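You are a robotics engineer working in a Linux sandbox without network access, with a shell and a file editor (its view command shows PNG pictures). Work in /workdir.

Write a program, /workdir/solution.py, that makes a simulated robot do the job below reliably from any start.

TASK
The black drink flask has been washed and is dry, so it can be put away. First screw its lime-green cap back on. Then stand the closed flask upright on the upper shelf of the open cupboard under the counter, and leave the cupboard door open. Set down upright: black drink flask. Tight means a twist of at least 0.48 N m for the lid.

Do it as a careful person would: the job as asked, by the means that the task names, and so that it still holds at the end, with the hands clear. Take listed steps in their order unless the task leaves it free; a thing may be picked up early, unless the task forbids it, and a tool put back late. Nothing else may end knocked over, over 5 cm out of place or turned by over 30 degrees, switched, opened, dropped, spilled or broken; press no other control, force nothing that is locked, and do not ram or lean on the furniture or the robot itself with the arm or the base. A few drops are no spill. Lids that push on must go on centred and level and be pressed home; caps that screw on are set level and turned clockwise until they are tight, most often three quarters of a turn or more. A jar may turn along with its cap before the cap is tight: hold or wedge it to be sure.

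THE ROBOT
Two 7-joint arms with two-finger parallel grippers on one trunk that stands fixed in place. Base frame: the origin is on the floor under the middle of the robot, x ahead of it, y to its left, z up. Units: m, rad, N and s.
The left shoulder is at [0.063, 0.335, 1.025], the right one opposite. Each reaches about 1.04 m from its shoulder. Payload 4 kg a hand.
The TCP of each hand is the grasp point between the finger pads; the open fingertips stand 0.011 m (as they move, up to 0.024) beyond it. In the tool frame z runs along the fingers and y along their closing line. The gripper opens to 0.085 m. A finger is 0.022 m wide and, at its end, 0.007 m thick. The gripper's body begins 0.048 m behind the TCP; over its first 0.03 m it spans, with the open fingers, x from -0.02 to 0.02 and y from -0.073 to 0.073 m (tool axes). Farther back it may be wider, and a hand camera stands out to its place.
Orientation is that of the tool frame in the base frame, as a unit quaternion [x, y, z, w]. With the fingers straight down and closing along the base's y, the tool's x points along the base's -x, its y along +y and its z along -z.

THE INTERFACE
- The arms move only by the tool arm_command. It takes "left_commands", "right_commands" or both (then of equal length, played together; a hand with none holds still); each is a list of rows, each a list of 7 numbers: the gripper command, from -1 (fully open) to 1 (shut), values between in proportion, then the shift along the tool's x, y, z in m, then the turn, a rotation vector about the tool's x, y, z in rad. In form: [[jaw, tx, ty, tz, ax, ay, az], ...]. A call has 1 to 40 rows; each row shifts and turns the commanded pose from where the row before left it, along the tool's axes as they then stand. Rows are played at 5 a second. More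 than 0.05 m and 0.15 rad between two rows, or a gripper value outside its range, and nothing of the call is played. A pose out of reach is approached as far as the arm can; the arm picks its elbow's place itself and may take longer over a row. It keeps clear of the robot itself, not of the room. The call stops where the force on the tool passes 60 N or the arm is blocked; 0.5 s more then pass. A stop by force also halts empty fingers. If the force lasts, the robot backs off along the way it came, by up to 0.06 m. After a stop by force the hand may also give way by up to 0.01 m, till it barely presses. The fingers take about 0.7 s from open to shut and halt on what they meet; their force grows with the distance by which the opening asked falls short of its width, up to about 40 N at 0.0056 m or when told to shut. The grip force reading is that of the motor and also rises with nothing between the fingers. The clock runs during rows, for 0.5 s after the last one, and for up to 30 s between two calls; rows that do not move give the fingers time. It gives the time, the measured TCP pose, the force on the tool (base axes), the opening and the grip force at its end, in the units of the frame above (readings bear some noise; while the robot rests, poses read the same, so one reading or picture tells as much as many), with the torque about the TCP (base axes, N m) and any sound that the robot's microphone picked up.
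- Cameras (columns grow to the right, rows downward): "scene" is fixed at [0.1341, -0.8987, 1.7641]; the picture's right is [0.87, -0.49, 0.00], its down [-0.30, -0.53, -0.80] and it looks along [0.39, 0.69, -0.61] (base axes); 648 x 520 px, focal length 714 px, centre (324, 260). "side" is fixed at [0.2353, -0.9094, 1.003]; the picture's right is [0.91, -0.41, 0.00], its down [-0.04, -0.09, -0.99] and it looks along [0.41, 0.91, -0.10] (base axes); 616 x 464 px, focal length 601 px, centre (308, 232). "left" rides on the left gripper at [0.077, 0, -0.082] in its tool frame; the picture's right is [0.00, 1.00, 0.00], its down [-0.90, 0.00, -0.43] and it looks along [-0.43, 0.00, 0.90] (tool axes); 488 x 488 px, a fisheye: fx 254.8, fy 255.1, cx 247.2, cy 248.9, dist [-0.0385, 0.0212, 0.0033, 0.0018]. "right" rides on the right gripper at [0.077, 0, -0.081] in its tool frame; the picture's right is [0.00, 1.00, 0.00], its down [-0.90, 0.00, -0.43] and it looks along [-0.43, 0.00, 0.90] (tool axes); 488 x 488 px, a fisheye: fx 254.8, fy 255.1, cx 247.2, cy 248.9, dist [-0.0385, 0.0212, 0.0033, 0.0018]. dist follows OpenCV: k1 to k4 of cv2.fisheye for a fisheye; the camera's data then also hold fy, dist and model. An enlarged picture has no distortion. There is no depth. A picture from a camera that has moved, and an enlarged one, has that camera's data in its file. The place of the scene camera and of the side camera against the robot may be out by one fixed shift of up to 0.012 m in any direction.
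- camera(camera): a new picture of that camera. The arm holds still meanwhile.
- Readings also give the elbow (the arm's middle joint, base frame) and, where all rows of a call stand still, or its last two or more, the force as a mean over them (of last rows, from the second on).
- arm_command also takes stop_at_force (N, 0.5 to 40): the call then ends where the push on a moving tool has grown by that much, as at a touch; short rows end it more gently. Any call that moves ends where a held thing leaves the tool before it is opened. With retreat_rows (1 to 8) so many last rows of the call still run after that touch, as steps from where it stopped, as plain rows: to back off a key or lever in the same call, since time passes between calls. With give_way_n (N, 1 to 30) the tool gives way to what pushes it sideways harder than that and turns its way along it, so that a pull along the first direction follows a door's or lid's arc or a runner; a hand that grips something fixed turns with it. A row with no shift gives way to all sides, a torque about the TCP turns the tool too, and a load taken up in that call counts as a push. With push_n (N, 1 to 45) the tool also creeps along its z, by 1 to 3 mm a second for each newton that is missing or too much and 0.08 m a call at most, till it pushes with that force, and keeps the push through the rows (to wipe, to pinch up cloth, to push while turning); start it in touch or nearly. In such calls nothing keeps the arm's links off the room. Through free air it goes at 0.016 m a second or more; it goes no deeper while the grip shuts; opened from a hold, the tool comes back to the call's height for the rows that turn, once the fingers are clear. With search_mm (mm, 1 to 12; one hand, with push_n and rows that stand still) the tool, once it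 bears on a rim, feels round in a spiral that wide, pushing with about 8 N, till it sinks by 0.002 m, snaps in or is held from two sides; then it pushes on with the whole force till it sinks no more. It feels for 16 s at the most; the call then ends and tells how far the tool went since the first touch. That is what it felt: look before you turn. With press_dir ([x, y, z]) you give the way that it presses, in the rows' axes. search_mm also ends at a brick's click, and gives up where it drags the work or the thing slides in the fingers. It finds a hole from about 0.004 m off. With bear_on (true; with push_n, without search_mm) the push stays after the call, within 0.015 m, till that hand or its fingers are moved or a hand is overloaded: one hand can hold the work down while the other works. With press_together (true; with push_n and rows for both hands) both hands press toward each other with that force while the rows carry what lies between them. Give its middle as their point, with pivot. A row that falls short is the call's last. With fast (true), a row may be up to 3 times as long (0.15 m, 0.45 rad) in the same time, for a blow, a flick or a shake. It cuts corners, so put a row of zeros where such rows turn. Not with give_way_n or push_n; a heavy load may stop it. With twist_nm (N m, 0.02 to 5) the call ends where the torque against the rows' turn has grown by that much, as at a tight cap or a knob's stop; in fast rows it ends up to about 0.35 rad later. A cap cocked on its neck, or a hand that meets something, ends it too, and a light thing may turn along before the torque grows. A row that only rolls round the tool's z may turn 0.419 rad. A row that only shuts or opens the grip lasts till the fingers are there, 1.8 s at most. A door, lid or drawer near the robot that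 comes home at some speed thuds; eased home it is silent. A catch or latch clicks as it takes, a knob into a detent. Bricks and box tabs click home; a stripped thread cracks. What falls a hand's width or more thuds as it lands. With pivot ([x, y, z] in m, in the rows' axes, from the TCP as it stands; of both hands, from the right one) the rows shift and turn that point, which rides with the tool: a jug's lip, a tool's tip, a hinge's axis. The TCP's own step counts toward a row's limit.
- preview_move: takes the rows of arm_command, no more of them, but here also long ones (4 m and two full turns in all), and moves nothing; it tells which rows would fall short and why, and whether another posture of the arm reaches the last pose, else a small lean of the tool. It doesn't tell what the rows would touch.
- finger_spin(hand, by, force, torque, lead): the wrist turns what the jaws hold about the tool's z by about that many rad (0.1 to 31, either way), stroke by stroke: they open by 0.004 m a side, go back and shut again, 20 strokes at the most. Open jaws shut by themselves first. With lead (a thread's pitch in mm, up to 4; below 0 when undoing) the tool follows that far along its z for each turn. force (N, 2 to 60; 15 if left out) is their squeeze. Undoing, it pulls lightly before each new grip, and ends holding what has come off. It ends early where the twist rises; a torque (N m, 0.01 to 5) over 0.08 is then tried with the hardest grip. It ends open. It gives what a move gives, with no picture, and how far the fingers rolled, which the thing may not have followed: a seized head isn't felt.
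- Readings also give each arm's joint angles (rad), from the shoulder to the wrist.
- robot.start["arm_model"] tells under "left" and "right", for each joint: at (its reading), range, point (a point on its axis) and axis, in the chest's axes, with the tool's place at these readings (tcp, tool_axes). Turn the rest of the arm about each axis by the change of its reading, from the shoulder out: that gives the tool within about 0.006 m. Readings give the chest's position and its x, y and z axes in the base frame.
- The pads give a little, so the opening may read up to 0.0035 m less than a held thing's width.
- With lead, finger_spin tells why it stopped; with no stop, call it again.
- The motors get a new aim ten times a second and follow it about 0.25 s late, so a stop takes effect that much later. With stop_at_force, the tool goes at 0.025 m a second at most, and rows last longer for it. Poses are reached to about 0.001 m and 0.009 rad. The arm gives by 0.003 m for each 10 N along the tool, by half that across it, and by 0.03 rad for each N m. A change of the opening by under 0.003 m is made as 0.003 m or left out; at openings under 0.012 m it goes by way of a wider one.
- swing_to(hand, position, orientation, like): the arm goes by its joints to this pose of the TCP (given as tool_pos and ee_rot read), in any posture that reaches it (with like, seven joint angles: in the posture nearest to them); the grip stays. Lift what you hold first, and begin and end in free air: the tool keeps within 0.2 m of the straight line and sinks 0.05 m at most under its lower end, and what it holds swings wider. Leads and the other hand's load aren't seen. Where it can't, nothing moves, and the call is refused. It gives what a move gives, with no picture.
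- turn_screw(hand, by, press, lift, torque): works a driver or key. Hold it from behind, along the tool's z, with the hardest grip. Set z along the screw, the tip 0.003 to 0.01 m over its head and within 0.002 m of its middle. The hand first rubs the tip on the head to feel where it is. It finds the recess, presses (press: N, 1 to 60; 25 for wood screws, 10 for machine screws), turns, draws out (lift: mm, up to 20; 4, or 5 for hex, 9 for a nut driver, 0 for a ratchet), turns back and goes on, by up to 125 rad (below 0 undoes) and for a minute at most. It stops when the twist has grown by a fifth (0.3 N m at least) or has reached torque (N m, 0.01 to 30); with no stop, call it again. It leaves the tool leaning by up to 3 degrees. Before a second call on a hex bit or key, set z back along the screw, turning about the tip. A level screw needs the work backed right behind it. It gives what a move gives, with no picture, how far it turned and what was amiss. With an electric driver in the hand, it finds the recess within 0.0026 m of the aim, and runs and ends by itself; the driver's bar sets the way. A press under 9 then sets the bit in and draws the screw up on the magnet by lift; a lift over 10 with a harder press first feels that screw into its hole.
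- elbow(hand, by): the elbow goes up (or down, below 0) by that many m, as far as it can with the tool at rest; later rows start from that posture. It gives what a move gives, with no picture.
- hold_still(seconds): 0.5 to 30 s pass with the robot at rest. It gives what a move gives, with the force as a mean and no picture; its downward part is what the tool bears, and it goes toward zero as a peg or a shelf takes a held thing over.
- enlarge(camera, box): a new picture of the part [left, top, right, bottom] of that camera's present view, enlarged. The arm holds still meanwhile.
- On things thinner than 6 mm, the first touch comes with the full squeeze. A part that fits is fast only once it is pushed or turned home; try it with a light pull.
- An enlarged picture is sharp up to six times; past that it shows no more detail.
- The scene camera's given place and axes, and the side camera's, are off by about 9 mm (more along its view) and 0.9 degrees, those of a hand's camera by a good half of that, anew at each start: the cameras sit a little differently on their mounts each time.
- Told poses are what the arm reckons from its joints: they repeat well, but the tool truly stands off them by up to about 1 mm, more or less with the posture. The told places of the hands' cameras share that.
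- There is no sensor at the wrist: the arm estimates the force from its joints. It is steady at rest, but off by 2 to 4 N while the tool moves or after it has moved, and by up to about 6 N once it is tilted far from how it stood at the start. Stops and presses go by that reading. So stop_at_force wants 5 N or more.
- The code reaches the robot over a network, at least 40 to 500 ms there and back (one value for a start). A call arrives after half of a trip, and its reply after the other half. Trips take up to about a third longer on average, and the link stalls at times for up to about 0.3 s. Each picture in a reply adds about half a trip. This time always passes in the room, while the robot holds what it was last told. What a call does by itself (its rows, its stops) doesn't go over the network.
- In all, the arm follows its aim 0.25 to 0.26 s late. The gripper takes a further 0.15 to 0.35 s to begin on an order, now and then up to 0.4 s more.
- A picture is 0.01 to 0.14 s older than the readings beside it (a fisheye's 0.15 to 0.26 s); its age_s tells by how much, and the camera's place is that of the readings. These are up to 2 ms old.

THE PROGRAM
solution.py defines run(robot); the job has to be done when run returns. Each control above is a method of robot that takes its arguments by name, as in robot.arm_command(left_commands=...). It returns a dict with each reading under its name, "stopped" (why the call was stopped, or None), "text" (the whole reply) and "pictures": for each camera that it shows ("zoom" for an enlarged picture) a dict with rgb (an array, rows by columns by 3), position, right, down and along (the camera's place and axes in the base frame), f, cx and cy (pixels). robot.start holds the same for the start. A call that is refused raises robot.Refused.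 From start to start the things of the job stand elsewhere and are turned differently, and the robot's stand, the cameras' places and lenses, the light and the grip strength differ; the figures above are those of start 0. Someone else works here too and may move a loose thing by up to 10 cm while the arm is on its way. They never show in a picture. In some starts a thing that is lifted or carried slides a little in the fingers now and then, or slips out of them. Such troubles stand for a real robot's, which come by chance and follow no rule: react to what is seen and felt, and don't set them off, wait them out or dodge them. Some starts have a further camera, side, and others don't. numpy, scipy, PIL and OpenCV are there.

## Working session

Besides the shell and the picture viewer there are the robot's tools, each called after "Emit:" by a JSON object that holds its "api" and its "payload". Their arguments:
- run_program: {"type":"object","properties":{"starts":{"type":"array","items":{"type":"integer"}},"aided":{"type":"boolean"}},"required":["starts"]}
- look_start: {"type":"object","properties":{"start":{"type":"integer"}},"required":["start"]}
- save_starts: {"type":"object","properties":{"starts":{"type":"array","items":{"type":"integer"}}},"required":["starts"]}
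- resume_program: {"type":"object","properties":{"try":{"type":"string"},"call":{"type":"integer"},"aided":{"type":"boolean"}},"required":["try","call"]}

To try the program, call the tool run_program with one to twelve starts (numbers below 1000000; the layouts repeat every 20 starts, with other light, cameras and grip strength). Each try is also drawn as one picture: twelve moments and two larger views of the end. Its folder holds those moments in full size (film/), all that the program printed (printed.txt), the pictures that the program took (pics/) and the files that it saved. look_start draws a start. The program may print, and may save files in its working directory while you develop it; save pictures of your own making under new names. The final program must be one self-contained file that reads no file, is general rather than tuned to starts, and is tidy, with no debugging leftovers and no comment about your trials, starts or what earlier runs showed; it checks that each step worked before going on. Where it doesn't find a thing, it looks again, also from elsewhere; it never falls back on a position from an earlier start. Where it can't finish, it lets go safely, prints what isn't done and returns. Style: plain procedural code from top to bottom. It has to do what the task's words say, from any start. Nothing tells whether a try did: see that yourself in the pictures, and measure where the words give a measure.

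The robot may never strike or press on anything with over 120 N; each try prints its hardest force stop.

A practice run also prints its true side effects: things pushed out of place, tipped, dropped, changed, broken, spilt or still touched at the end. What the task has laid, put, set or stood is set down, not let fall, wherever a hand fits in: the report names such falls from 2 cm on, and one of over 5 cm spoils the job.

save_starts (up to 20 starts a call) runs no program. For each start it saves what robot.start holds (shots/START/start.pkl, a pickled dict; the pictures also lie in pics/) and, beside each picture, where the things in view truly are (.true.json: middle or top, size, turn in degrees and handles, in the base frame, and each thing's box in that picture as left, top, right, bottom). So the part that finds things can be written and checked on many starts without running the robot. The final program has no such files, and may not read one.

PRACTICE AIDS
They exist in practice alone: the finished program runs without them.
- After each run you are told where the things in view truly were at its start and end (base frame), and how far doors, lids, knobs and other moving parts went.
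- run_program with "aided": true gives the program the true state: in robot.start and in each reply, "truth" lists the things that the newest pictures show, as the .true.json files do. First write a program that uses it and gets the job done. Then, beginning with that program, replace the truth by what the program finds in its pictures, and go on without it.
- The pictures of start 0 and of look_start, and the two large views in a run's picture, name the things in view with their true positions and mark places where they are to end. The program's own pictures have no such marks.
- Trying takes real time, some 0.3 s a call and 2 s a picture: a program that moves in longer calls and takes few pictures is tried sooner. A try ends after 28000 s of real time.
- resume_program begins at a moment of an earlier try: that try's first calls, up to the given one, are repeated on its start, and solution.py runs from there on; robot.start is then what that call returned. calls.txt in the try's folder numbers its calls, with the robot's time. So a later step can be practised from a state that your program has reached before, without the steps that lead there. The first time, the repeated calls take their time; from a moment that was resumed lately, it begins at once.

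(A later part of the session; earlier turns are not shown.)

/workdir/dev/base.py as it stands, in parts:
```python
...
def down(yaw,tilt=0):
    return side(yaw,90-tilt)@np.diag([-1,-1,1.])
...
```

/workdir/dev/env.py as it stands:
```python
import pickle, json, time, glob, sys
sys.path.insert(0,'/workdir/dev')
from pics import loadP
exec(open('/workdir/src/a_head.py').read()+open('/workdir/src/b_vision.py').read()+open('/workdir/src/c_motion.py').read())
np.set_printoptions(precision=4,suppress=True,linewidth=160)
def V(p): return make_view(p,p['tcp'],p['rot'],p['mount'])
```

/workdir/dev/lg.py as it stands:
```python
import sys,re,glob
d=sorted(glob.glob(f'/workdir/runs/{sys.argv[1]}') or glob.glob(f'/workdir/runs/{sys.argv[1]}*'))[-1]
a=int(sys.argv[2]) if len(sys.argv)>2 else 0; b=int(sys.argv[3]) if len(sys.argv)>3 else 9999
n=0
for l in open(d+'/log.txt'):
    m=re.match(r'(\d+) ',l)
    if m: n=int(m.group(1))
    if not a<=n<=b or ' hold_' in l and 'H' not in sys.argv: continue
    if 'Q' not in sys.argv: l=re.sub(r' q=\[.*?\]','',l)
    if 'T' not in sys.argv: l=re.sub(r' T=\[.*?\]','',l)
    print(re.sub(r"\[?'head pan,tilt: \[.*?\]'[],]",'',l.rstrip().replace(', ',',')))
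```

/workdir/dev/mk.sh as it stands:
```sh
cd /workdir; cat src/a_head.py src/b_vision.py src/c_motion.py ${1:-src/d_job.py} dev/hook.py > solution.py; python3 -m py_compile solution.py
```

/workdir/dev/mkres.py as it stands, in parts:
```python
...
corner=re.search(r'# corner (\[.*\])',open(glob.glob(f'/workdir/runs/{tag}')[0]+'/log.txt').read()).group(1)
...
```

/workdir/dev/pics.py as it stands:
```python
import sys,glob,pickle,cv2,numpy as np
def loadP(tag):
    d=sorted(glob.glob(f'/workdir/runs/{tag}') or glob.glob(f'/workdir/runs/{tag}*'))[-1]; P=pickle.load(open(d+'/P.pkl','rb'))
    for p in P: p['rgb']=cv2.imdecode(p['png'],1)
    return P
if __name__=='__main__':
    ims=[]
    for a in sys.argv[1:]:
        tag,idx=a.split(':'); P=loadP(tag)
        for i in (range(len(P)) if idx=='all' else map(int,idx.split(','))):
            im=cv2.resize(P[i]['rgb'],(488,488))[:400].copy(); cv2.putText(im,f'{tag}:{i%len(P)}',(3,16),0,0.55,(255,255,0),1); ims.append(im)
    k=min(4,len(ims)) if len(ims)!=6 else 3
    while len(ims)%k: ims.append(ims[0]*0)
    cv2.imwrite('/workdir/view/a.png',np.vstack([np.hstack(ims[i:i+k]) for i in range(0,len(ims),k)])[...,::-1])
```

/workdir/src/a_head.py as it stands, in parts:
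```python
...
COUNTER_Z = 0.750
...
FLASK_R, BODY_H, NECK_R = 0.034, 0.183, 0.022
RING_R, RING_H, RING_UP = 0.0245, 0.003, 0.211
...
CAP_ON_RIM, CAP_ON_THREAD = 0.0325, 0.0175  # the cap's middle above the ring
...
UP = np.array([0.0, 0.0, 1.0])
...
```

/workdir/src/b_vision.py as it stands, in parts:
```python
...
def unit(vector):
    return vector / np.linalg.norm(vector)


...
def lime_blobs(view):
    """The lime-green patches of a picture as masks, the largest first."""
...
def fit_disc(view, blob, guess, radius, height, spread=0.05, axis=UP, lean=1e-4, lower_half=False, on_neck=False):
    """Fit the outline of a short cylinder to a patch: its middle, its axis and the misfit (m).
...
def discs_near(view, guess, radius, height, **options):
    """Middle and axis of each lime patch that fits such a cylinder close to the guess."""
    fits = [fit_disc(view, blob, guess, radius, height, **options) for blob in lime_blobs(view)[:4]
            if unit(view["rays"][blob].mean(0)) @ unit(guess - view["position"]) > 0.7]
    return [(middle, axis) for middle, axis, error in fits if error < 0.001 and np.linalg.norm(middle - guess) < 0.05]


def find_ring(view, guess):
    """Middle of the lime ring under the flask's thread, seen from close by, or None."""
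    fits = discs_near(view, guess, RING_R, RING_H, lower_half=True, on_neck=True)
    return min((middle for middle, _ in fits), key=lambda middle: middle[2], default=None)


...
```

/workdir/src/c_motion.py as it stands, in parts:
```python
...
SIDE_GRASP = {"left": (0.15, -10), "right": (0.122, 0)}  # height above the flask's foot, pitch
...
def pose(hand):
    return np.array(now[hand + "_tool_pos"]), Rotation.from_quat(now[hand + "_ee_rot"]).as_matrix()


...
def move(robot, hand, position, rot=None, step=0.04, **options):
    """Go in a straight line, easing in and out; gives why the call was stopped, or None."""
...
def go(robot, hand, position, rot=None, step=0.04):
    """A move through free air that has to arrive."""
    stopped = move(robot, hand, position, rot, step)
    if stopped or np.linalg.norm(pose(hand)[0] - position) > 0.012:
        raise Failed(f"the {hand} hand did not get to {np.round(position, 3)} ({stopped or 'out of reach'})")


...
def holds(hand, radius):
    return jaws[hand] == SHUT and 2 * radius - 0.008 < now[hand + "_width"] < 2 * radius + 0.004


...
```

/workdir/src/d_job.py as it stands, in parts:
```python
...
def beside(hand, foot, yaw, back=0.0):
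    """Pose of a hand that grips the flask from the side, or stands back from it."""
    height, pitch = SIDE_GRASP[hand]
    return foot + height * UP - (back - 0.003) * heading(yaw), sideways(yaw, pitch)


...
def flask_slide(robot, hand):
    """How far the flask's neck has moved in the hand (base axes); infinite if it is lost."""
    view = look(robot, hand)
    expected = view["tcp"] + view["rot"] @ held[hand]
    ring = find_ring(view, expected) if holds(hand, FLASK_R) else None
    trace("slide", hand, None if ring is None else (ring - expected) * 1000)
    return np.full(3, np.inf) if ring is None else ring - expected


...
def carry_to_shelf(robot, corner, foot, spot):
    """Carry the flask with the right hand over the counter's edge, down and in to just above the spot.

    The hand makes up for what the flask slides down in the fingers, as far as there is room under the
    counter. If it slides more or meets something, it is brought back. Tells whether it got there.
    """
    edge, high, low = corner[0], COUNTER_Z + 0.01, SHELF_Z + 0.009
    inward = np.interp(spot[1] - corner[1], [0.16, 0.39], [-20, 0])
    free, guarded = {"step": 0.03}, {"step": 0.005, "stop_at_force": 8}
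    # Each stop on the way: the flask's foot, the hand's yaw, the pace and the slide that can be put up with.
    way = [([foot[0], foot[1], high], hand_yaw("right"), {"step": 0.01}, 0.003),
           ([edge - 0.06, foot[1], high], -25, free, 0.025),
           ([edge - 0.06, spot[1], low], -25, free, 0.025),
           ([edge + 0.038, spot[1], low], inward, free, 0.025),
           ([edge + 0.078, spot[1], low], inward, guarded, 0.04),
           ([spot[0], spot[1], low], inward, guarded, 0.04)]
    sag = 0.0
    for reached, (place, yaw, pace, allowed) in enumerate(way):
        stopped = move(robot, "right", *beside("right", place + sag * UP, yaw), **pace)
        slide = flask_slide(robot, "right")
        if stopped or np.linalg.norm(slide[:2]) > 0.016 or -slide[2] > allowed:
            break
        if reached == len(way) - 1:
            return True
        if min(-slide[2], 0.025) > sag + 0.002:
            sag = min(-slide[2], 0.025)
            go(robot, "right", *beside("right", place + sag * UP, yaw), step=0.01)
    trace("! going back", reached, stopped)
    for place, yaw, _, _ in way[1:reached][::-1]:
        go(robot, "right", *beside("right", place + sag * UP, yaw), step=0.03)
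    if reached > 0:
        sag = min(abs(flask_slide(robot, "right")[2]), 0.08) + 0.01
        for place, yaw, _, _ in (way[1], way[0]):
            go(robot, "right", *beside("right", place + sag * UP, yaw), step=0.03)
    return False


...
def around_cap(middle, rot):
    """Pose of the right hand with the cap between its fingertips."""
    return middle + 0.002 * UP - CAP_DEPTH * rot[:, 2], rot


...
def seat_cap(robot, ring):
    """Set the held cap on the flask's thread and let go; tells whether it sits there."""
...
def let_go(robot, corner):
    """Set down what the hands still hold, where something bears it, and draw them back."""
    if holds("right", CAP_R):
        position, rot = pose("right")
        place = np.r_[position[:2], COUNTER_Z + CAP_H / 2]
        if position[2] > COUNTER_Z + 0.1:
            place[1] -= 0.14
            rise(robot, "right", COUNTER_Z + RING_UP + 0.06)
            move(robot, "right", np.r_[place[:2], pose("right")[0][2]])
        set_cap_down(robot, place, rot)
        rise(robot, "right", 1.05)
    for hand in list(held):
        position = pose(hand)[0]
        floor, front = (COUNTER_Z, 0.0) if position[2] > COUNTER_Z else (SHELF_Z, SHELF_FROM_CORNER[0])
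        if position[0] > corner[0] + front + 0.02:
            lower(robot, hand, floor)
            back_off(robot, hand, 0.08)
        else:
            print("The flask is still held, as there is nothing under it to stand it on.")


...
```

```bash
cd /workdir && python3 dev/lg.py 022_start35 0 160 | grep -v -E 'camera|take right' | cut -c1-120
```

```text
3 arm_c r t=323.4 p=[0.7101,-0.2161,0.8824] w=0.0671 g=33.1 F=[-1.5,-1.3,-1.1]
   # slide right [0.0415,-0.3794,-0.5793]
6 arm_c r t=326.9 p=[0.5894,-0.2166,0.8823] w=0.0671 g=33.2 F=[-0.3,-3.0,-2.2]
   # slide right [0.623,0.0398,-0.1578]
9 arm_c r t=331.5 p=[0.5905,-0.2904,0.5747] w=0.0664 g=32.3 F=[-1.6,-2.2,-1.0]
   # slide right [-0.3201,0.4483,-0.6668]
12 arm_c r t=334.8 p=[0.6883,-0.2896,0.5754] w=0.0651 g=28.1 F=[-2.2,-2.2,-2.4]
   # slide right [-0.6141,-0.6048,-0.7044]
   # ! going back 3 None
15 arm_c r t=338.1 p=[0.5896,-0.2901,0.5759] w=0.0651 g=28.1 F=[-1.1,-1.8,-1.2]
16 arm_c r t=341.3 p=[0.589,-0.2162,0.8815] w=0.0651 g=27.8 F=[-2.4,-1.7,-1.4]
   # slide right [-5.8976,1.933,-11.2673]
19 arm_c r t=344.0 p=[0.5896,-0.2172,0.904] w=0.0651 g=27.6 F=[-0.6,-3.2,-1.2]
20 arm_c r t=346.0 p=[0.7111,-0.2164,0.9029] w=0.0651 g=27.9 F=[-2.0,-2.8,-2.6]
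21 arm_c r t=348.3 p=[0.7112,-0.2164,0.8815] w=0.0651 g=27.2 F=[-2.3,-1.4,0.1] {'stop_at_force': 7} ["stopped in row 8 (
22 arm_c r t=350.1 p=[0.7112,-0.2164,0.8815] w=0.0851 g=0.1 F=[-2.2,-1.4,0.0]
23 arm_c r t=352.1 p=[0.6198,-0.1737,0.8815] w=0.0851 g=0.0 F=[-0.6,-1.8,0.7]
26 arm_c r t=354.8 p=[0.588,-0.1574,0.8718] w=0.0851 g=0.1 F=[-0.5,-1.6,0.6]
29 arm_c r t=358.1 p=[0.6608,-0.1902,0.8713] w=0.0851 g=0.1 F=[-1.4,-2.4,-1.5]
32 arm_c r t=360.9 p=[0.6922,-0.2055,0.8713] w=0.0851 g=0.1 F=[-1.6,-1.5,0.2]
35 arm_c r t=363.7 p=[0.7149,-0.2164,0.872] w=0.0851 g=0.2 F=[-0.9,-3.6,-0.7]
38 arm_c r t=367.2 p=[0.7151,-0.2156,0.8723] w=0.0651 g=34.0 F=[-0.6,-2.6,-0.8]
41 arm_c r t=370.1 p=[0.7165,-0.2132,0.8814] w=0.0651 g=33.7 F=[-1.6,-2.1,-1.7]
   # slide right [0.2381,0.4683,0.1608]
44 arm_c r t=373.6 p=[0.5904,-0.2135,0.8828] w=0.0651 g=32.7 F=[-2.3,-2.2,-2.0]
   # slide right [0.2154,0.5218,-0.4499]
47 arm_c r t=378.3 p=[0.5901,-0.2902,0.575] w=0.0651 g=33.4 F=[-1.7,-1.6,-1.7]
   # slide right [-0.0536,0.3415,0.0875]
50 arm_c r t=381.6 p=[0.6875,-0.2897,0.5752] w=0.0651 g=33.6 F=[-1.9,-1.5,-1.4]
   # slide right [0.756,-0.5655,-0.0845]
53 arm_c r t=385.9 p=[0.7277,-0.2902,0.5752] w=0.0651 g=33.7 F=[-1.9,-1.6,-1.9] {'stop_at_force': 8}
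   # slide right [0.3658,0.3639,-0.1649]
56 arm_c r t=391.2 p=[0.7944,-0.2906,0.5749] w=0.0651 g=33.5 F=[-1.8,-1.2,-2.7] {'stop_at_force': 8}
   # slide right [1.0842,0.5388,-0.0409]
   # ! going back 5 None
59 arm_c r t=394.3 p=[0.7286,-0.2895,0.5756] w=0.0651 g=33.5 F=[-2.3,-2.6,-0.5]
60 arm_c r t=395.8 p=[0.6875,-0.291,0.5748] w=0.0651 g=33.5 F=[-1.6,-2.3,-2.8]
61 arm_c r t=397.6 p=[0.5901,-0.2902,0.5752] w=0.0651 g=33.8 F=[-0.9,-1.0,-1.4]
62 arm_c r t=400.8 p=[0.5897,-0.2134,0.8823] w=0.0651 g=33.6 F=[-1.3,-2.6,-1.8]
   # slide right [0.4075,-0.0023,-0.2094]
65 arm_c r t=403.9 p=[0.5905,-0.2141,0.9715] w=0.0651 g=33.7 F=[-2.2,-2.1,-2.3]
66 arm_c r t=405.9 p=[0.7169,-0.214,0.9718] w=0.0651 g=33.2 F=[-2.3,-3.2,-2.3]
67 arm_c r t=411.0 p=[0.7166,-0.2136,0.8809] w=0.0651 g=33.5 F=[-2.0,-2.9,-0.8] {'stop_at_force': 7} ["stopped in row 22
68 arm_c r t=413.0 p=[0.7166,-0.2136,0.8808] w=0.0851 g=0.1 F=[-2.2,-2.6,-1.2]
69 arm_c r t=415.2 p=[0.6259,-0.1704,0.8812] w=0.0851 g=0.1 F=[-0.1,-2.3,0.5]
72 arm_c r t=417.9 p=[0.5909,-0.1522,0.8719] w=0.0851 g=0.0 F=[-1.9,-2.1,-0.7]
75 arm_c r t=421.4 p=[0.665,-0.1869,0.8717] w=0.0851 g=0.1 F=[-2.3,-1.5,0.4]
78 arm_c r t=424.2 p=[0.6963,-0.2019,0.8715] w=0.0851 g=0.1 F=[-0.6,-2.2,-0.1]
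81 arm_c r t=427.0 p=[0.7179,-0.2127,0.8719] w=0.0851 g=0.1 F=[-0.8,-1.5,-0.7]
84 arm_c r t=430.9 p=[0.7176,-0.2126,0.8721] w=0.0651 g=33.5 F=[-1.0,-1.9,-0.9]
87 arm_c r t=433.8 p=[0.7191,-0.2106,0.8818] w=0.0651 g=33.2 F=[-0.9,-2.2,-2.6]
   # slide right [-0.0909,0.0259,0.0886]
90 arm_c r t=437.3 p=[0.5899,-0.2108,0.8826] w=0.0664 g=33.6 F=[0.0,-1.0,-0.4]
   # slide right None
   # ! going back 1 None
   # slide right None
95 arm_c r t=442.3 p=[0.5898,-0.2107,0.972] w=0.0664 g=33.6 F=[-2.3,-0.4,-1.3]
96 arm_c r t=444.3 p=[0.7188,-0.2108,0.9714] w=0.0651 g=33.3 F=[-2.3,-2.9,-3.2]
97 arm_c r t=448.8 p=[0.7193,-0.2105,0.8923] w=0.0651 g=33.4 F=[-2.2,-1.8,0.3] {'stop_at_force': 7} ["stopped in row 19 
98 arm_c r t=450.8 p=[0.7193,-0.2105,0.8924] w=0.0851 g=0.0 F=[-2.5,-1.9,0.5]
99 arm_c r t=453.0 p=[0.6282,-0.1678,0.893] w=0.0851 g=0.0 F=[-0.7,-2.3,-0.4]
102 arm_c r t=455.7 p=[0.618,-0.1594,0.8712] w=0.0851 g=0.0 F=[-2.1,-3.9,-0.5]
105 arm_c r t=458.9 p=[0.6897,-0.1952,0.8725] w=0.0851 g=0.1 F=[-1.3,-0.3,-0.9]
108 arm_c r t=461.7 p=[0.7227,-0.2088,0.8715] w=0.0851 g=0.2 F=[-1.0,-1.9,0.0]
111 arm_c r t=464.6 p=[0.7449,-0.2203,0.8716] w=0.0851 g=0.2 F=[-1.4,-1.2,0.5]
114 arm_c r t=468.0 p=[0.7449,-0.2203,0.872] w=0.0651 g=33.4 F=[-1.6,-1.2,0.2]
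117 arm_c r t=470.9 p=[0.7455,-0.2171,0.8824] w=0.0651 g=34.0 F=[-1.3,-2.1,-1.8]
   # slide right [-0.0029,-0.0074,0.2567]
120 arm_c r t=474.5 p=[0.5896,-0.2176,0.8822] w=0.0651 g=33.6 F=[-2.1,-2.8,-2.3]
   # slide right [-0.0909,-0.0613,-0.182]
123 arm_c r t=479.2 p=[0.5893,-0.2913,0.5746] w=0.0651 g=33.4 F=[-1.4,-2.0,-2.4]
   # slide right [-2.592,0.6277,-4.5369]
126 arm_c r t=481.8 p=[0.5901,-0.2899,0.5792] w=0.0651 g=32.9 F=[-2.0,-0.8,-0.9]
127 arm_c r t=483.6 p=[0.6884,-0.2905,0.5786] w=0.0651 g=33.1 F=[-1.4,-1.0,-1.7]
   # slide right [-1.9276,-0.1028,-4.3211]
130 arm_c r t=487.7 p=[0.728,-0.2897,0.5796] w=0.0651 g=33.2 F=[-2.7,-3.4,-1.8] {'stop_at_force': 8}
   # slide right [-1.8293,0.2858,-4.9407]
133 arm_c r t=493.0 p=[0.7941,-0.2903,0.5789] w=0.0651 g=33.2 F=[-1.4,-1.1,-0.3] {'stop_at_force': 8}
   # slide right [-1.344,0.4293,-4.6709]
136 arm_c r t=496.2 p=[0.7948,-0.2899,0.5699] w=0.0651 g=33.4 F=[-1.4,-1.1,-0.5] {'stop_at_force': 7} ["stopped in row 6
137 arm_c r t=498.2 p=[0.7948,-0.2899,0.5698] w=0.0851 g=0.1 F=[-1.0,-0.9,-0.7]
138 arm_c r t=500.1 p=[0.7195,-0.2629,0.5696] w=0.0851 g=0.2 F=[-0.9,-2.6,0.1]
```

```bash
cd /workdir && python3 dev/lg.py 022_start35 88 94 | grep camera; python3 dev/pics.py 022_start35:24,25,26,27
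```

```text
89 camera right pic25
92 camera right pic26
94 camera right pic27
```

View /workdir/view/a.png

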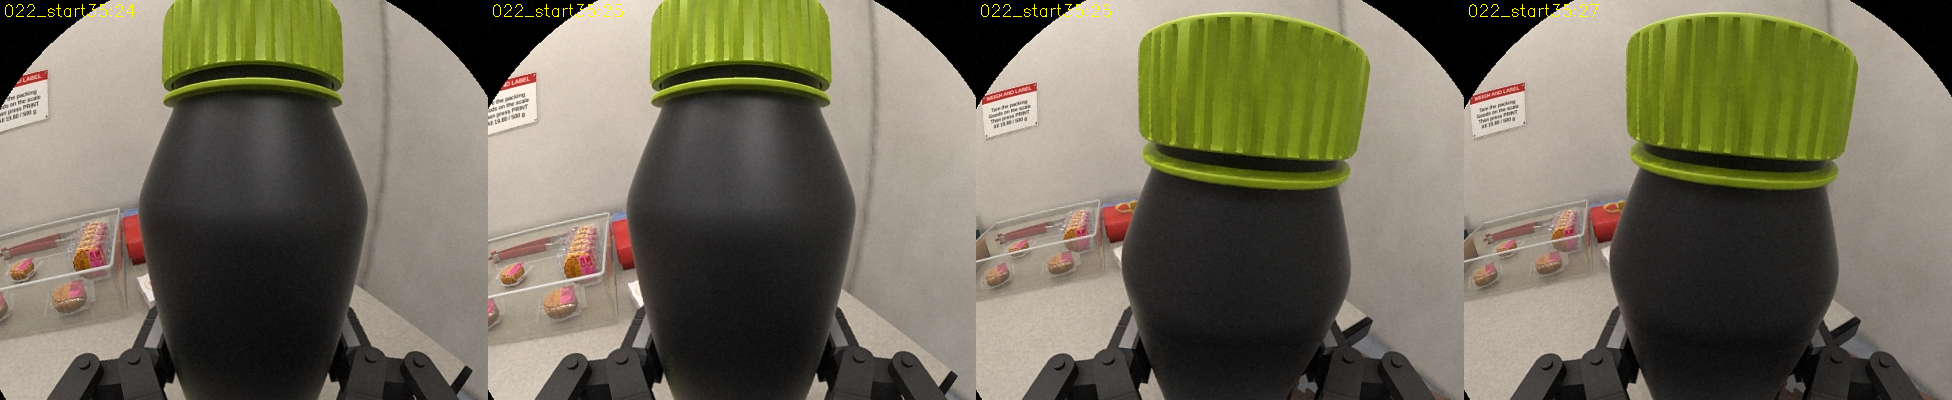

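```bash
cd /workdir && cat > dev/t6.py <<'EOF'
from env import *
for tag,ref,idx in (('022_start35',24,(25,26,27,5,36,37,38,39)),('015_start3',52,(53,54,55,56)),('020_start31',42,(43,44,45,46,47,48)),('016_start4',36,(37,39,40,42,43))):
    P=loadP(tag); v=V(P[ref]); r0=find_ring(v,v['tcp']+0.085*UP); h=(r0-v['tcp'])@v['rot']
    for i in idx:
        v=V(P[i]); e=v['tcp']+v['rot']@h; o=[]
        for lean in (1e-4,0.03,0.1):
            f=[fit_disc(v,b,e,RING_R,RING_H,lean=lean,lower_half=True,on_neck=True) for b in lime_blobs(v)[:3]]
            f=[x for x in f if np.linalg.norm(x[0]-e)<0.06]
            m,a,err=min(f,key=lambda x:x[0][2]); o.append(f'{np.round((m-e)*1000).astype(int)} {np.round(a[:2],2)} e{err*1000:.2f}')
        print(tag,i,' | '.join(o))
EOF
cd dev && python3 t6.py
```

```text
022_start35 25 [0 0 0] [0. 0.] e0.27 | [0 0 0] [-0.04  0.04] e0.10 | [0 0 0] [-0.1   0.06] e0.04
022_start35 26 [-11  -1 -19] [-0. -0.] e1.56 | [-13   1 -16] [-0.16  0.02] e0.10 | [-13   1 -15] [-0.19  0.04] e0.05
022_start35 27 [-11  -1 -19] [-0. -0.] e1.22 | [-12   1 -16] [-0.16  0.02] e0.12 | [-13   1 -15] [-0.19  0.04] e0.06
022_start35 5 [ -7   2 -10] [ 0. -0.] e0.12 | [ -7   2 -10] [ 0.04 -0.02] e0.06 | [ -7   2 -10] [ 0.05 -0.03] e0.05
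022_start35 36 [-4  1 -4] [-0.  0.] e0.07 | [-4  1 -4] [-0.03  0.01] e0.04 | [-4  1 -4] [-0.04  0.02] e0.04
022_start35 37 [-3  0 -4] [-0. -0.] e0.09 | [-3  0 -4] [-0.04  0.01] e0.07 | [-3  0 -4] [-0.06  0.02] e0.04
022_start35 38 [-3  1 -5] [0. 0.] e0.17 | [-3  1 -5] [-0.04  0.02] e0.04 | [-3  0 -4] [-0.08  0.04] e0.01
022_start35 39 [-3  1 -4] [0. 0.] e0.10 | [-2  1 -4] [-0.04  0.02] e0.05 | [-2  1 -4] [-0.07  0.03] e0.02
015_start3 53 [0 0 0] [-0.  0.] e0.18 | [0 0 0] [-0.07  0.03] e0.08 | [1 0 0] [-0.13  0.06] e0.01
015_start3 54 [  6  -3 -13] [-0. -0.] e0.21 | [  6  -3 -13] [-0.07  0.01] e0.09 | [  6  -3 -12] [-0.08  0.02] e0.06
015_start3 55 [  8  -3 -14] [-0. -0.] e0.22 | [  8  -3 -13] [-0.07  0.01] e0.10 | [  7  -3 -13] [-0.08  0.01] e0.09
015_start3 56 [  8  -4 -13] [-0. -0.] e0.21 | [  8  -3 -13] [-0.07  0.02] e0.10 | [  7  -3 -12] [-0.07  0.02] e0.09
020_start31 43 [0 0 0] [-0. -0.] e0.41 | [ 1 -1  0] [-0.07  0.03] e0.19 | [ 1 -1  1] [-0.2  0.1] e0.01
020_start31 44 [ 0  1 -4] [-0.  0.] e0.29 | [ 0  1 -4] [-0.05  0.03] e0.13 | [ 0  1 -3] [-0.16  0.07] e0.01
020_start31 45 [ -3   2 -11] [-0. -0.] e0.08 | [ -3   2 -11] [-0.03  0.01] e0.05 | [ -2   2 -11] [-0.04  0.02] e0.04
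020_start31 46 [ -2   1 -11] [-0. -0.] e0.14 | [ -2   1 -11] [-0.04  0.  ] e0.05 | [ -2   1 -11] [-0.07  0.01] e0.04
020_start31 47 [ -2   1 -11] [-0. -0.] e0.07 | [ -2   1 -11] [-0.04  0.01] e0.04 | [ -2   1 -11] [-0.06  0.01] e0.05
020_start31 48 [ -3   1 -17] [-0. -0.] e0.12 | [ -3   1 -17] [ 0.05 -0.01] e0.09 | [ -3   1 -16] [-0.08  0.01] e0.07
016_start4 37 [ 0 -1  0] [-0.  0.] e0.14 | [ 0 -1  0] [-0.06  0.03] e0.08 | [ 0 -2  1] [-0.12  0.06] e0.05
016_start4 39 [ -2  -2 -13] [-0. -0.] e0.43 | [ -3  -1 -12] [-0.1   0.02] e0.08 | [ -3  -1 -11] [-0.11  0.03] e0.06
016_start4 40 [ -3   0 -14] [-0.  0.] e0.25 | [ -3   0 -13] [-0.08  0.04] e0.09 | [ -3   1 -13] [-0.09  0.04] e0.08
016_start4 42 [ -2  -1 -15] [-0. -0.] e0.25 | [ -3  -1 -14] [-0.1   0.02] e0.10 | [ -3  -1 -13] [-0.12  0.02] e0.07
016_start4 43 [ -2  -1 -15] [-0. -0.] e0.50 | [ -3  -1 -14] [-0.1   0.02] e0.14 | [ -3  -1 -14] [-0.12  0.02] e0.09
```

```bash
cd /workdir && cat > dev/t7.py <<'EOF'
from env import *
import re,multiprocessing as mp
def one(d):
    P=loadP(d.split('/')[-1]); out=[]; last=None; pic=None
    for l in open(d+'/log.txt'):
        m=re.search(r'pic(\d+)',l)
        if m: pic=int(m.group(1))
        m=re.search(r'# take (\w+) ([23]) (\[.*\])',l); k=None
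        if m: g=np.array(eval(m.group(3)))+RING_UP*UP; k=m.group(1)+m.group(2); ids=[pic]
        m=re.search(r'# slide left',l)
        if m: k='slideL'; g=P[pic]['tcp']+0.06*UP; ids=[pic]
        if '# miss' in l: k='miss'; g=P[pic]['tcp']+0.06*UP; ids=[pic-1,pic]
        if k:
            for i in ids:
                v=V(P[i]); r=[]
                for lean in (1e-4,0.03):
                    f=discs_near(v,g,RING_R,RING_H,lean=lean,lower_half=True,on_neck=True)
                    r.append(min((m for m,_ in f),key=lambda m:m[2],default=np.full(3,np.nan)))
                out.append((k+P[i]['hand'][0],r[1]-r[0],np.isnan(r[0][0]),np.isnan(r[1][0])))
    return out
o=sum(mp.Pool(4).map(one,sorted(glob.glob('/workdir/runs/020*'))[:8]),[])
for k in sorted({x[0] for x in o}):
    a=np.array([x[1] for x in o if x[0]==k])*1000
    print(k,len(a),np.nanmean(a,0).round(2),np.nanmax(abs(a),0).round(2),sum(x[2] for x in o if x[0]==k),sum(x[3] for x in o if x[0]==k))
EOF
cd dev && time python3 t7.py
```

```text
left2l 12 [-0.1   0.21  0.22] [0.26 0.38 0.38] 0 0
left3l 12 [-0.05  0.11  0.17] [0.1  0.22 0.37] 0 0
missl 16 [-0.07  0.32  0.32] [0.29 0.79 0.52] 0 0
missr 16 [ 0.13  0.05 -0.46] [0.36 0.13 1.  ] 0 0
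right2r 9 [-0.03 -0.08  0.06] [0.5  0.22 0.24] 0 0
right3r 9 [ 0.25 -0.16  0.08] [0.59 0.33 0.28] 0 0
slideLl 86 [-0.06  0.26  0.25] [0.51 1.15 0.72] 0 0
real	0m18.230s
user	0m34.545s
sys	0m0.738s
```

```bash
cd /workdir && python3 - <<'EOF'
p='src/b_vision.py'; s=open(p).read()
s=s.replace("RING_R, RING_H, lower_half=True, on_neck=True)","RING_R, RING_H, lean=0.03, lower_half=True, on_neck=True)")
open(p,'w').write(s)
p='src/d_job.py'; s=open(p).read()
s=s.replace('''    """How far the flask's neck has moved in the hand (base axes); infinite if it is lost."""''',
'''    """How far the flask's neck has moved in the hand (base axes); unseen, it counts as slid right down."""''')
s=s.replace('''    return np.full(3, np.inf) if ring is None else ring - expected
''','''    return -0.08 * UP if ring is None else ring - expected


def flask_lean(slide):
    """The turn (a rotation vector) that would set the flask in the right hand upright again after that slide."""
    above_grip = max(RING_UP - SIDE_GRASP["right"][0] + slide[2], 0.05)
    return np.cross(unit(np.r_[slide[:2], above_grip]), UP)
''')
s=s.replace("np.linalg.norm(slide[:2]) > 0.016 or -slide[2] > allowed","np.linalg.norm(flask_lean(slide)) > 0.16 or -slide[2] > allowed")
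s=s.replace('''        sag = min(abs(flask_slide(robot, "right")[2]), 0.08) + 0.01
        for place, yaw, _, _ in (way[1], way[0]):
            go(robot, "right", *beside("right", place + sag * UP, yaw), step=0.03)
''','''        slide = flask_slide(robot, "right")
        for place, yaw, _, _ in (way[1], way[0]):
            position, rot = beside("right", place + (0.01 - slide[2]) * UP, yaw)
            go(robot, "right", position, Rotation.from_rotvec(flask_lean(slide)).as_matrix() @ rot, step=0.03)
''')
s=s.replace('''    counter. If it slides more or meets something, it is brought back. Tells whether it got there.''',
'''    counter. If it slides more, leans or meets something, it is brought back. Tells whether it got there.''')
s=s.replace('''        if position[0] > corner[0] + front + 0.02:
''','''        if position[0] > corner[0] + front + 0.02 or not holds(hand, FLASK_R):
''')
open(p,'w').write(s)
EOF
grep -n -B8 -m1 'cap in hand' runs/020_start29/log.txt | cut -c1-110
cat > dev/r_askew.txt <<'EOF'
real = lower_cap
count = [0]
def fake(r, ring):
    count[0] += 1
    if count[0] > 1:
        return real(r, ring)
    rot = pose("right")[1]
    goal, _ = around_cap(ring + (CAP_ON_RIM + 0.012) * UP + [0.0, -0.005, 0], rot)
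    move(r, "right", np.r_[pose("right")[0][:2], goal[2]]); move(r, "right", goal)
    move(r, "right", goal - 0.011 * UP, step=0.004, stop_at_force=6)
    return True
globals()["lower_cap"] = fake
foot[2] = COUNTER_Z
print(seat_cap(robot, foot + RING_UP * UP))
EOF
python3 dev/mkres.py 020_start29 "$(cat dev/r_askew.txt)"
```

```text
62-50 arm_c r t=65.7 p=[0.7759, -0.0989, 0.7739] w=0.0851 g=0.0 F=[-0.6, -0.6, -0.7] T=[0.18, -0.08, 0.13] q=[
63-51 hold_ r t=66.8 p=[0.776, -0.099, 0.7744] w=0.0851 g=0.2 F=[-0.5, -0.6, -0.7] T=[0.17, -0.08, 0.13] q=[0.
64-52 camera right pic16
65-   # cap [0.7818, -0.0997, 0.7615] [-0.0, 0.0, 1.0]
66-53 arm_c r t=69.3 p=[0.7761, -0.099, 0.7745] w=0.0496 g=24.4 F=[-0.5, 0.3, 0.5] T=[0.01, -0.16, -0.01] q=[0
67-54 arm_c r t=70.7 p=[0.7756, -0.1007, 0.7856] w=0.0496 g=24.9 F=[-0.7, 0.0, -3.6] T=[0.0, -0.31, 0.0] q=[0.
68-55 hold_ r t=72.0 p=[0.7755, -0.1003, 0.7854] w=0.0496 g=25.8 F=[-0.8, 0.0, -3.6] T=[0.0, -0.3, 0.01] q=[0.
69-56 camera right pic17
70:   # cap in hand (array([ 3.6,  0.4, 12.2]), array([-0.04, -0.  ,  1.  ]))
```

Emit:
{"api": "resume_program", "payload": {"try": "020_start29", "call": 54}}

```text
start 29: the program ran to its end; ended at 83 s after 9 calls; force stops 0; side effects: flask is still touched; picture: runs/023_start29/film.png
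truly, at the start (base frame, m): black drink bottle middle [0.662, 0.147, 0.866], turned -7.0 degrees; top counter cupboard shelf top [0.989, 0.043, 0.444], turned -90.0 degrees
truly, at the end (base frame, m): black drink bottle middle [0.743, 0.046, 0.867], turned -22.0 degrees; top counter cupboard shelf top [0.989, 0.043, 0.444], turned -90.0 degrees; lid middle [0.727, -0.032, 0.761], turned 11.0 degrees; mooncake middle [0.97, 0.1, 0.766], turned -65.0 degrees; mooncake middle [0.962, -0.05, 0.766], turned -82.0 degrees; clear display tub middle [1.043, 0.018, 0.787], turned -90.0 degrees; mooncake middle [1.025, -0.08, 0.784], turned -90.0 degrees; red-label pastry middle [0.945, -0.195, 0.762], turned -78.0 degrees; mooncake middle [1.051, -0.08, 0.784], turned -90.0 degrees; blue-label pastry middle [0.975, 0.269, 0.766], turned -95.0 degrees; mooncake middle [1.077, -0.08, 0.784], turned -90.0 degrees; mooncake middle [1.1, 0.09, 0.766], turned -105.0 degrees; mooncake middle [1.103, -0.08, 0.784], turned -90.0 degrees; orange date cake pack middle [0.95, -0.29, 0.763], turned -10.0 degrees; mooncake middle [1.129, -0.08, 0.784], turned -90.0 degrees; blue-label pastry middle [0.975, 0.372, 0.766], turned -89.0 degrees
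False
```

```bash
cd /workdir && python3 dev/lg.py 023_start29 0 160 | cut -c1-130; python3 dev/pics.py 023_start29:all
```

```text
2 camera left pic0
3 arm_c r t=74.5 p=[0.7751,-0.0996,1.0172] w=0.0496 g=24.8 F=[0.0,-1.1,-2.0]
4 arm_c r t=76.4 p=[0.7338,0.0386,1.0184] w=0.0496 g=25.6 F=[0.5,-1.0,-1.5]
5 arm_c r t=78.0 p=[0.7346,0.039,1.008] w=0.0496 g=25.3 F=[-0.2,0.2,1.2] {'stop_at_force': 6}
6 arm_c r t=80.1 p=[0.7348,0.0389,1.0072] w=0.0851 g=0.0 F=[-0.8,0.0,-0.9]  ['heard: thud']
7 arm_c r t=81.5 p=[0.7167,0.0379,1.062] w=0.0851 g=0.0 F=[-0.8,-0.5,-1.8]
9 camera left pic1
   # cap on [0.7421,0.0433,0.9615]
```

```bash
cd /workdir && python3 dev/mkres.py 020_start29 "$(sed 's/\[0.0, -0.005, 0\]/[-0.002, -0.0012, 0]/' dev/r_askew.txt)"
```

```text
(no output)
```

Emit:
{"api": "resume_program", "payload": {"try": "020_start29", "call": 54}}

```text
start 29: the program ran to its end; ended at 83 s after 9 calls; force stops 0; side effects: flask is still touched; picture: runs/024_start29/film.png
truly, at the start (base frame, m): black drink bottle middle [0.662, 0.147, 0.866], turned -7.0 degrees; top counter cupboard shelf top [0.989, 0.043, 0.444], turned -90.0 degrees
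truly, at the end (base frame, m): black drink bottle middle [0.743, 0.046, 0.867], turned -22.0 degrees; top counter cupboard shelf top [0.989, 0.043, 0.444], turned -90.0 degrees; lid middle [0.727, 0.039, 0.983], turned -83.0 degrees; mooncake middle [0.97, 0.1, 0.766], turned -65.0 degrees; mooncake middle [0.962, -0.05, 0.766], turned -82.0 degrees; clear display tub middle [1.043, 0.018, 0.787], turned -90.0 degrees; mooncake middle [1.025, -0.08, 0.784], turned -90.0 degrees; red-label pastry middle [0.945, -0.195, 0.762], turned -78.0 degrees; mooncake middle [1.051, -0.08, 0.784], turned -90.0 degrees; blue-label pastry middle [0.975, 0.269, 0.766], turned -95.0 degrees; mooncake middle [1.077, -0.08, 0.784], turned -90.0 degrees; mooncake middle [1.1, 0.09, 0.766], turned -105.0 degrees; mooncake middle [1.103, -0.08, 0.784], turned -90.0 degrees; orange date cake pack middle [0.95, -0.29, 0.763], turned -10.0 degrees; mooncake middle [1.129, -0.08, 0.784], turned -90.0 degrees; blue-label pastry middle [0.975, 0.372, 0.766], turned -89.0 degrees
False
```

```bash
cd /workdir && python3 dev/lg.py 024_start29 0 160 | cut -c1-130
```

```text
2 camera left pic0
3 arm_c r t=74.5 p=[0.7749,-0.0997,1.0174] w=0.0496 g=25.9 F=[0.0,-1.1,-2.0]
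4 arm_c r t=76.4 p=[0.7325,0.0425,1.018] w=0.0496 g=25.0 F=[0.5,-1.0,-1.6]
5 arm_c r t=78.0 p=[0.7324,0.0427,1.0083] w=0.0496 g=25.6 F=[0.1,0.1,1.0] {'stop_at_force': 6}
6 arm_c r t=80.1 p=[0.7323,0.0426,1.0071] w=0.0851 g=0.1 F=[0.3,0.5,-0.2]
7 arm_c r t=81.5 p=[0.7145,0.0422,1.0621] w=0.0851 g=0.1 F=[-1.2,-1.1,-2.2]
9 camera left pic1
   # cap on None
```

```bash
cd /workdir && python3 dev/pics.py 024_start29:0,1; ls runs/024_start29/film | tail -3
```

```text
09_80s.png
10_83s.png
11_83s.png
```

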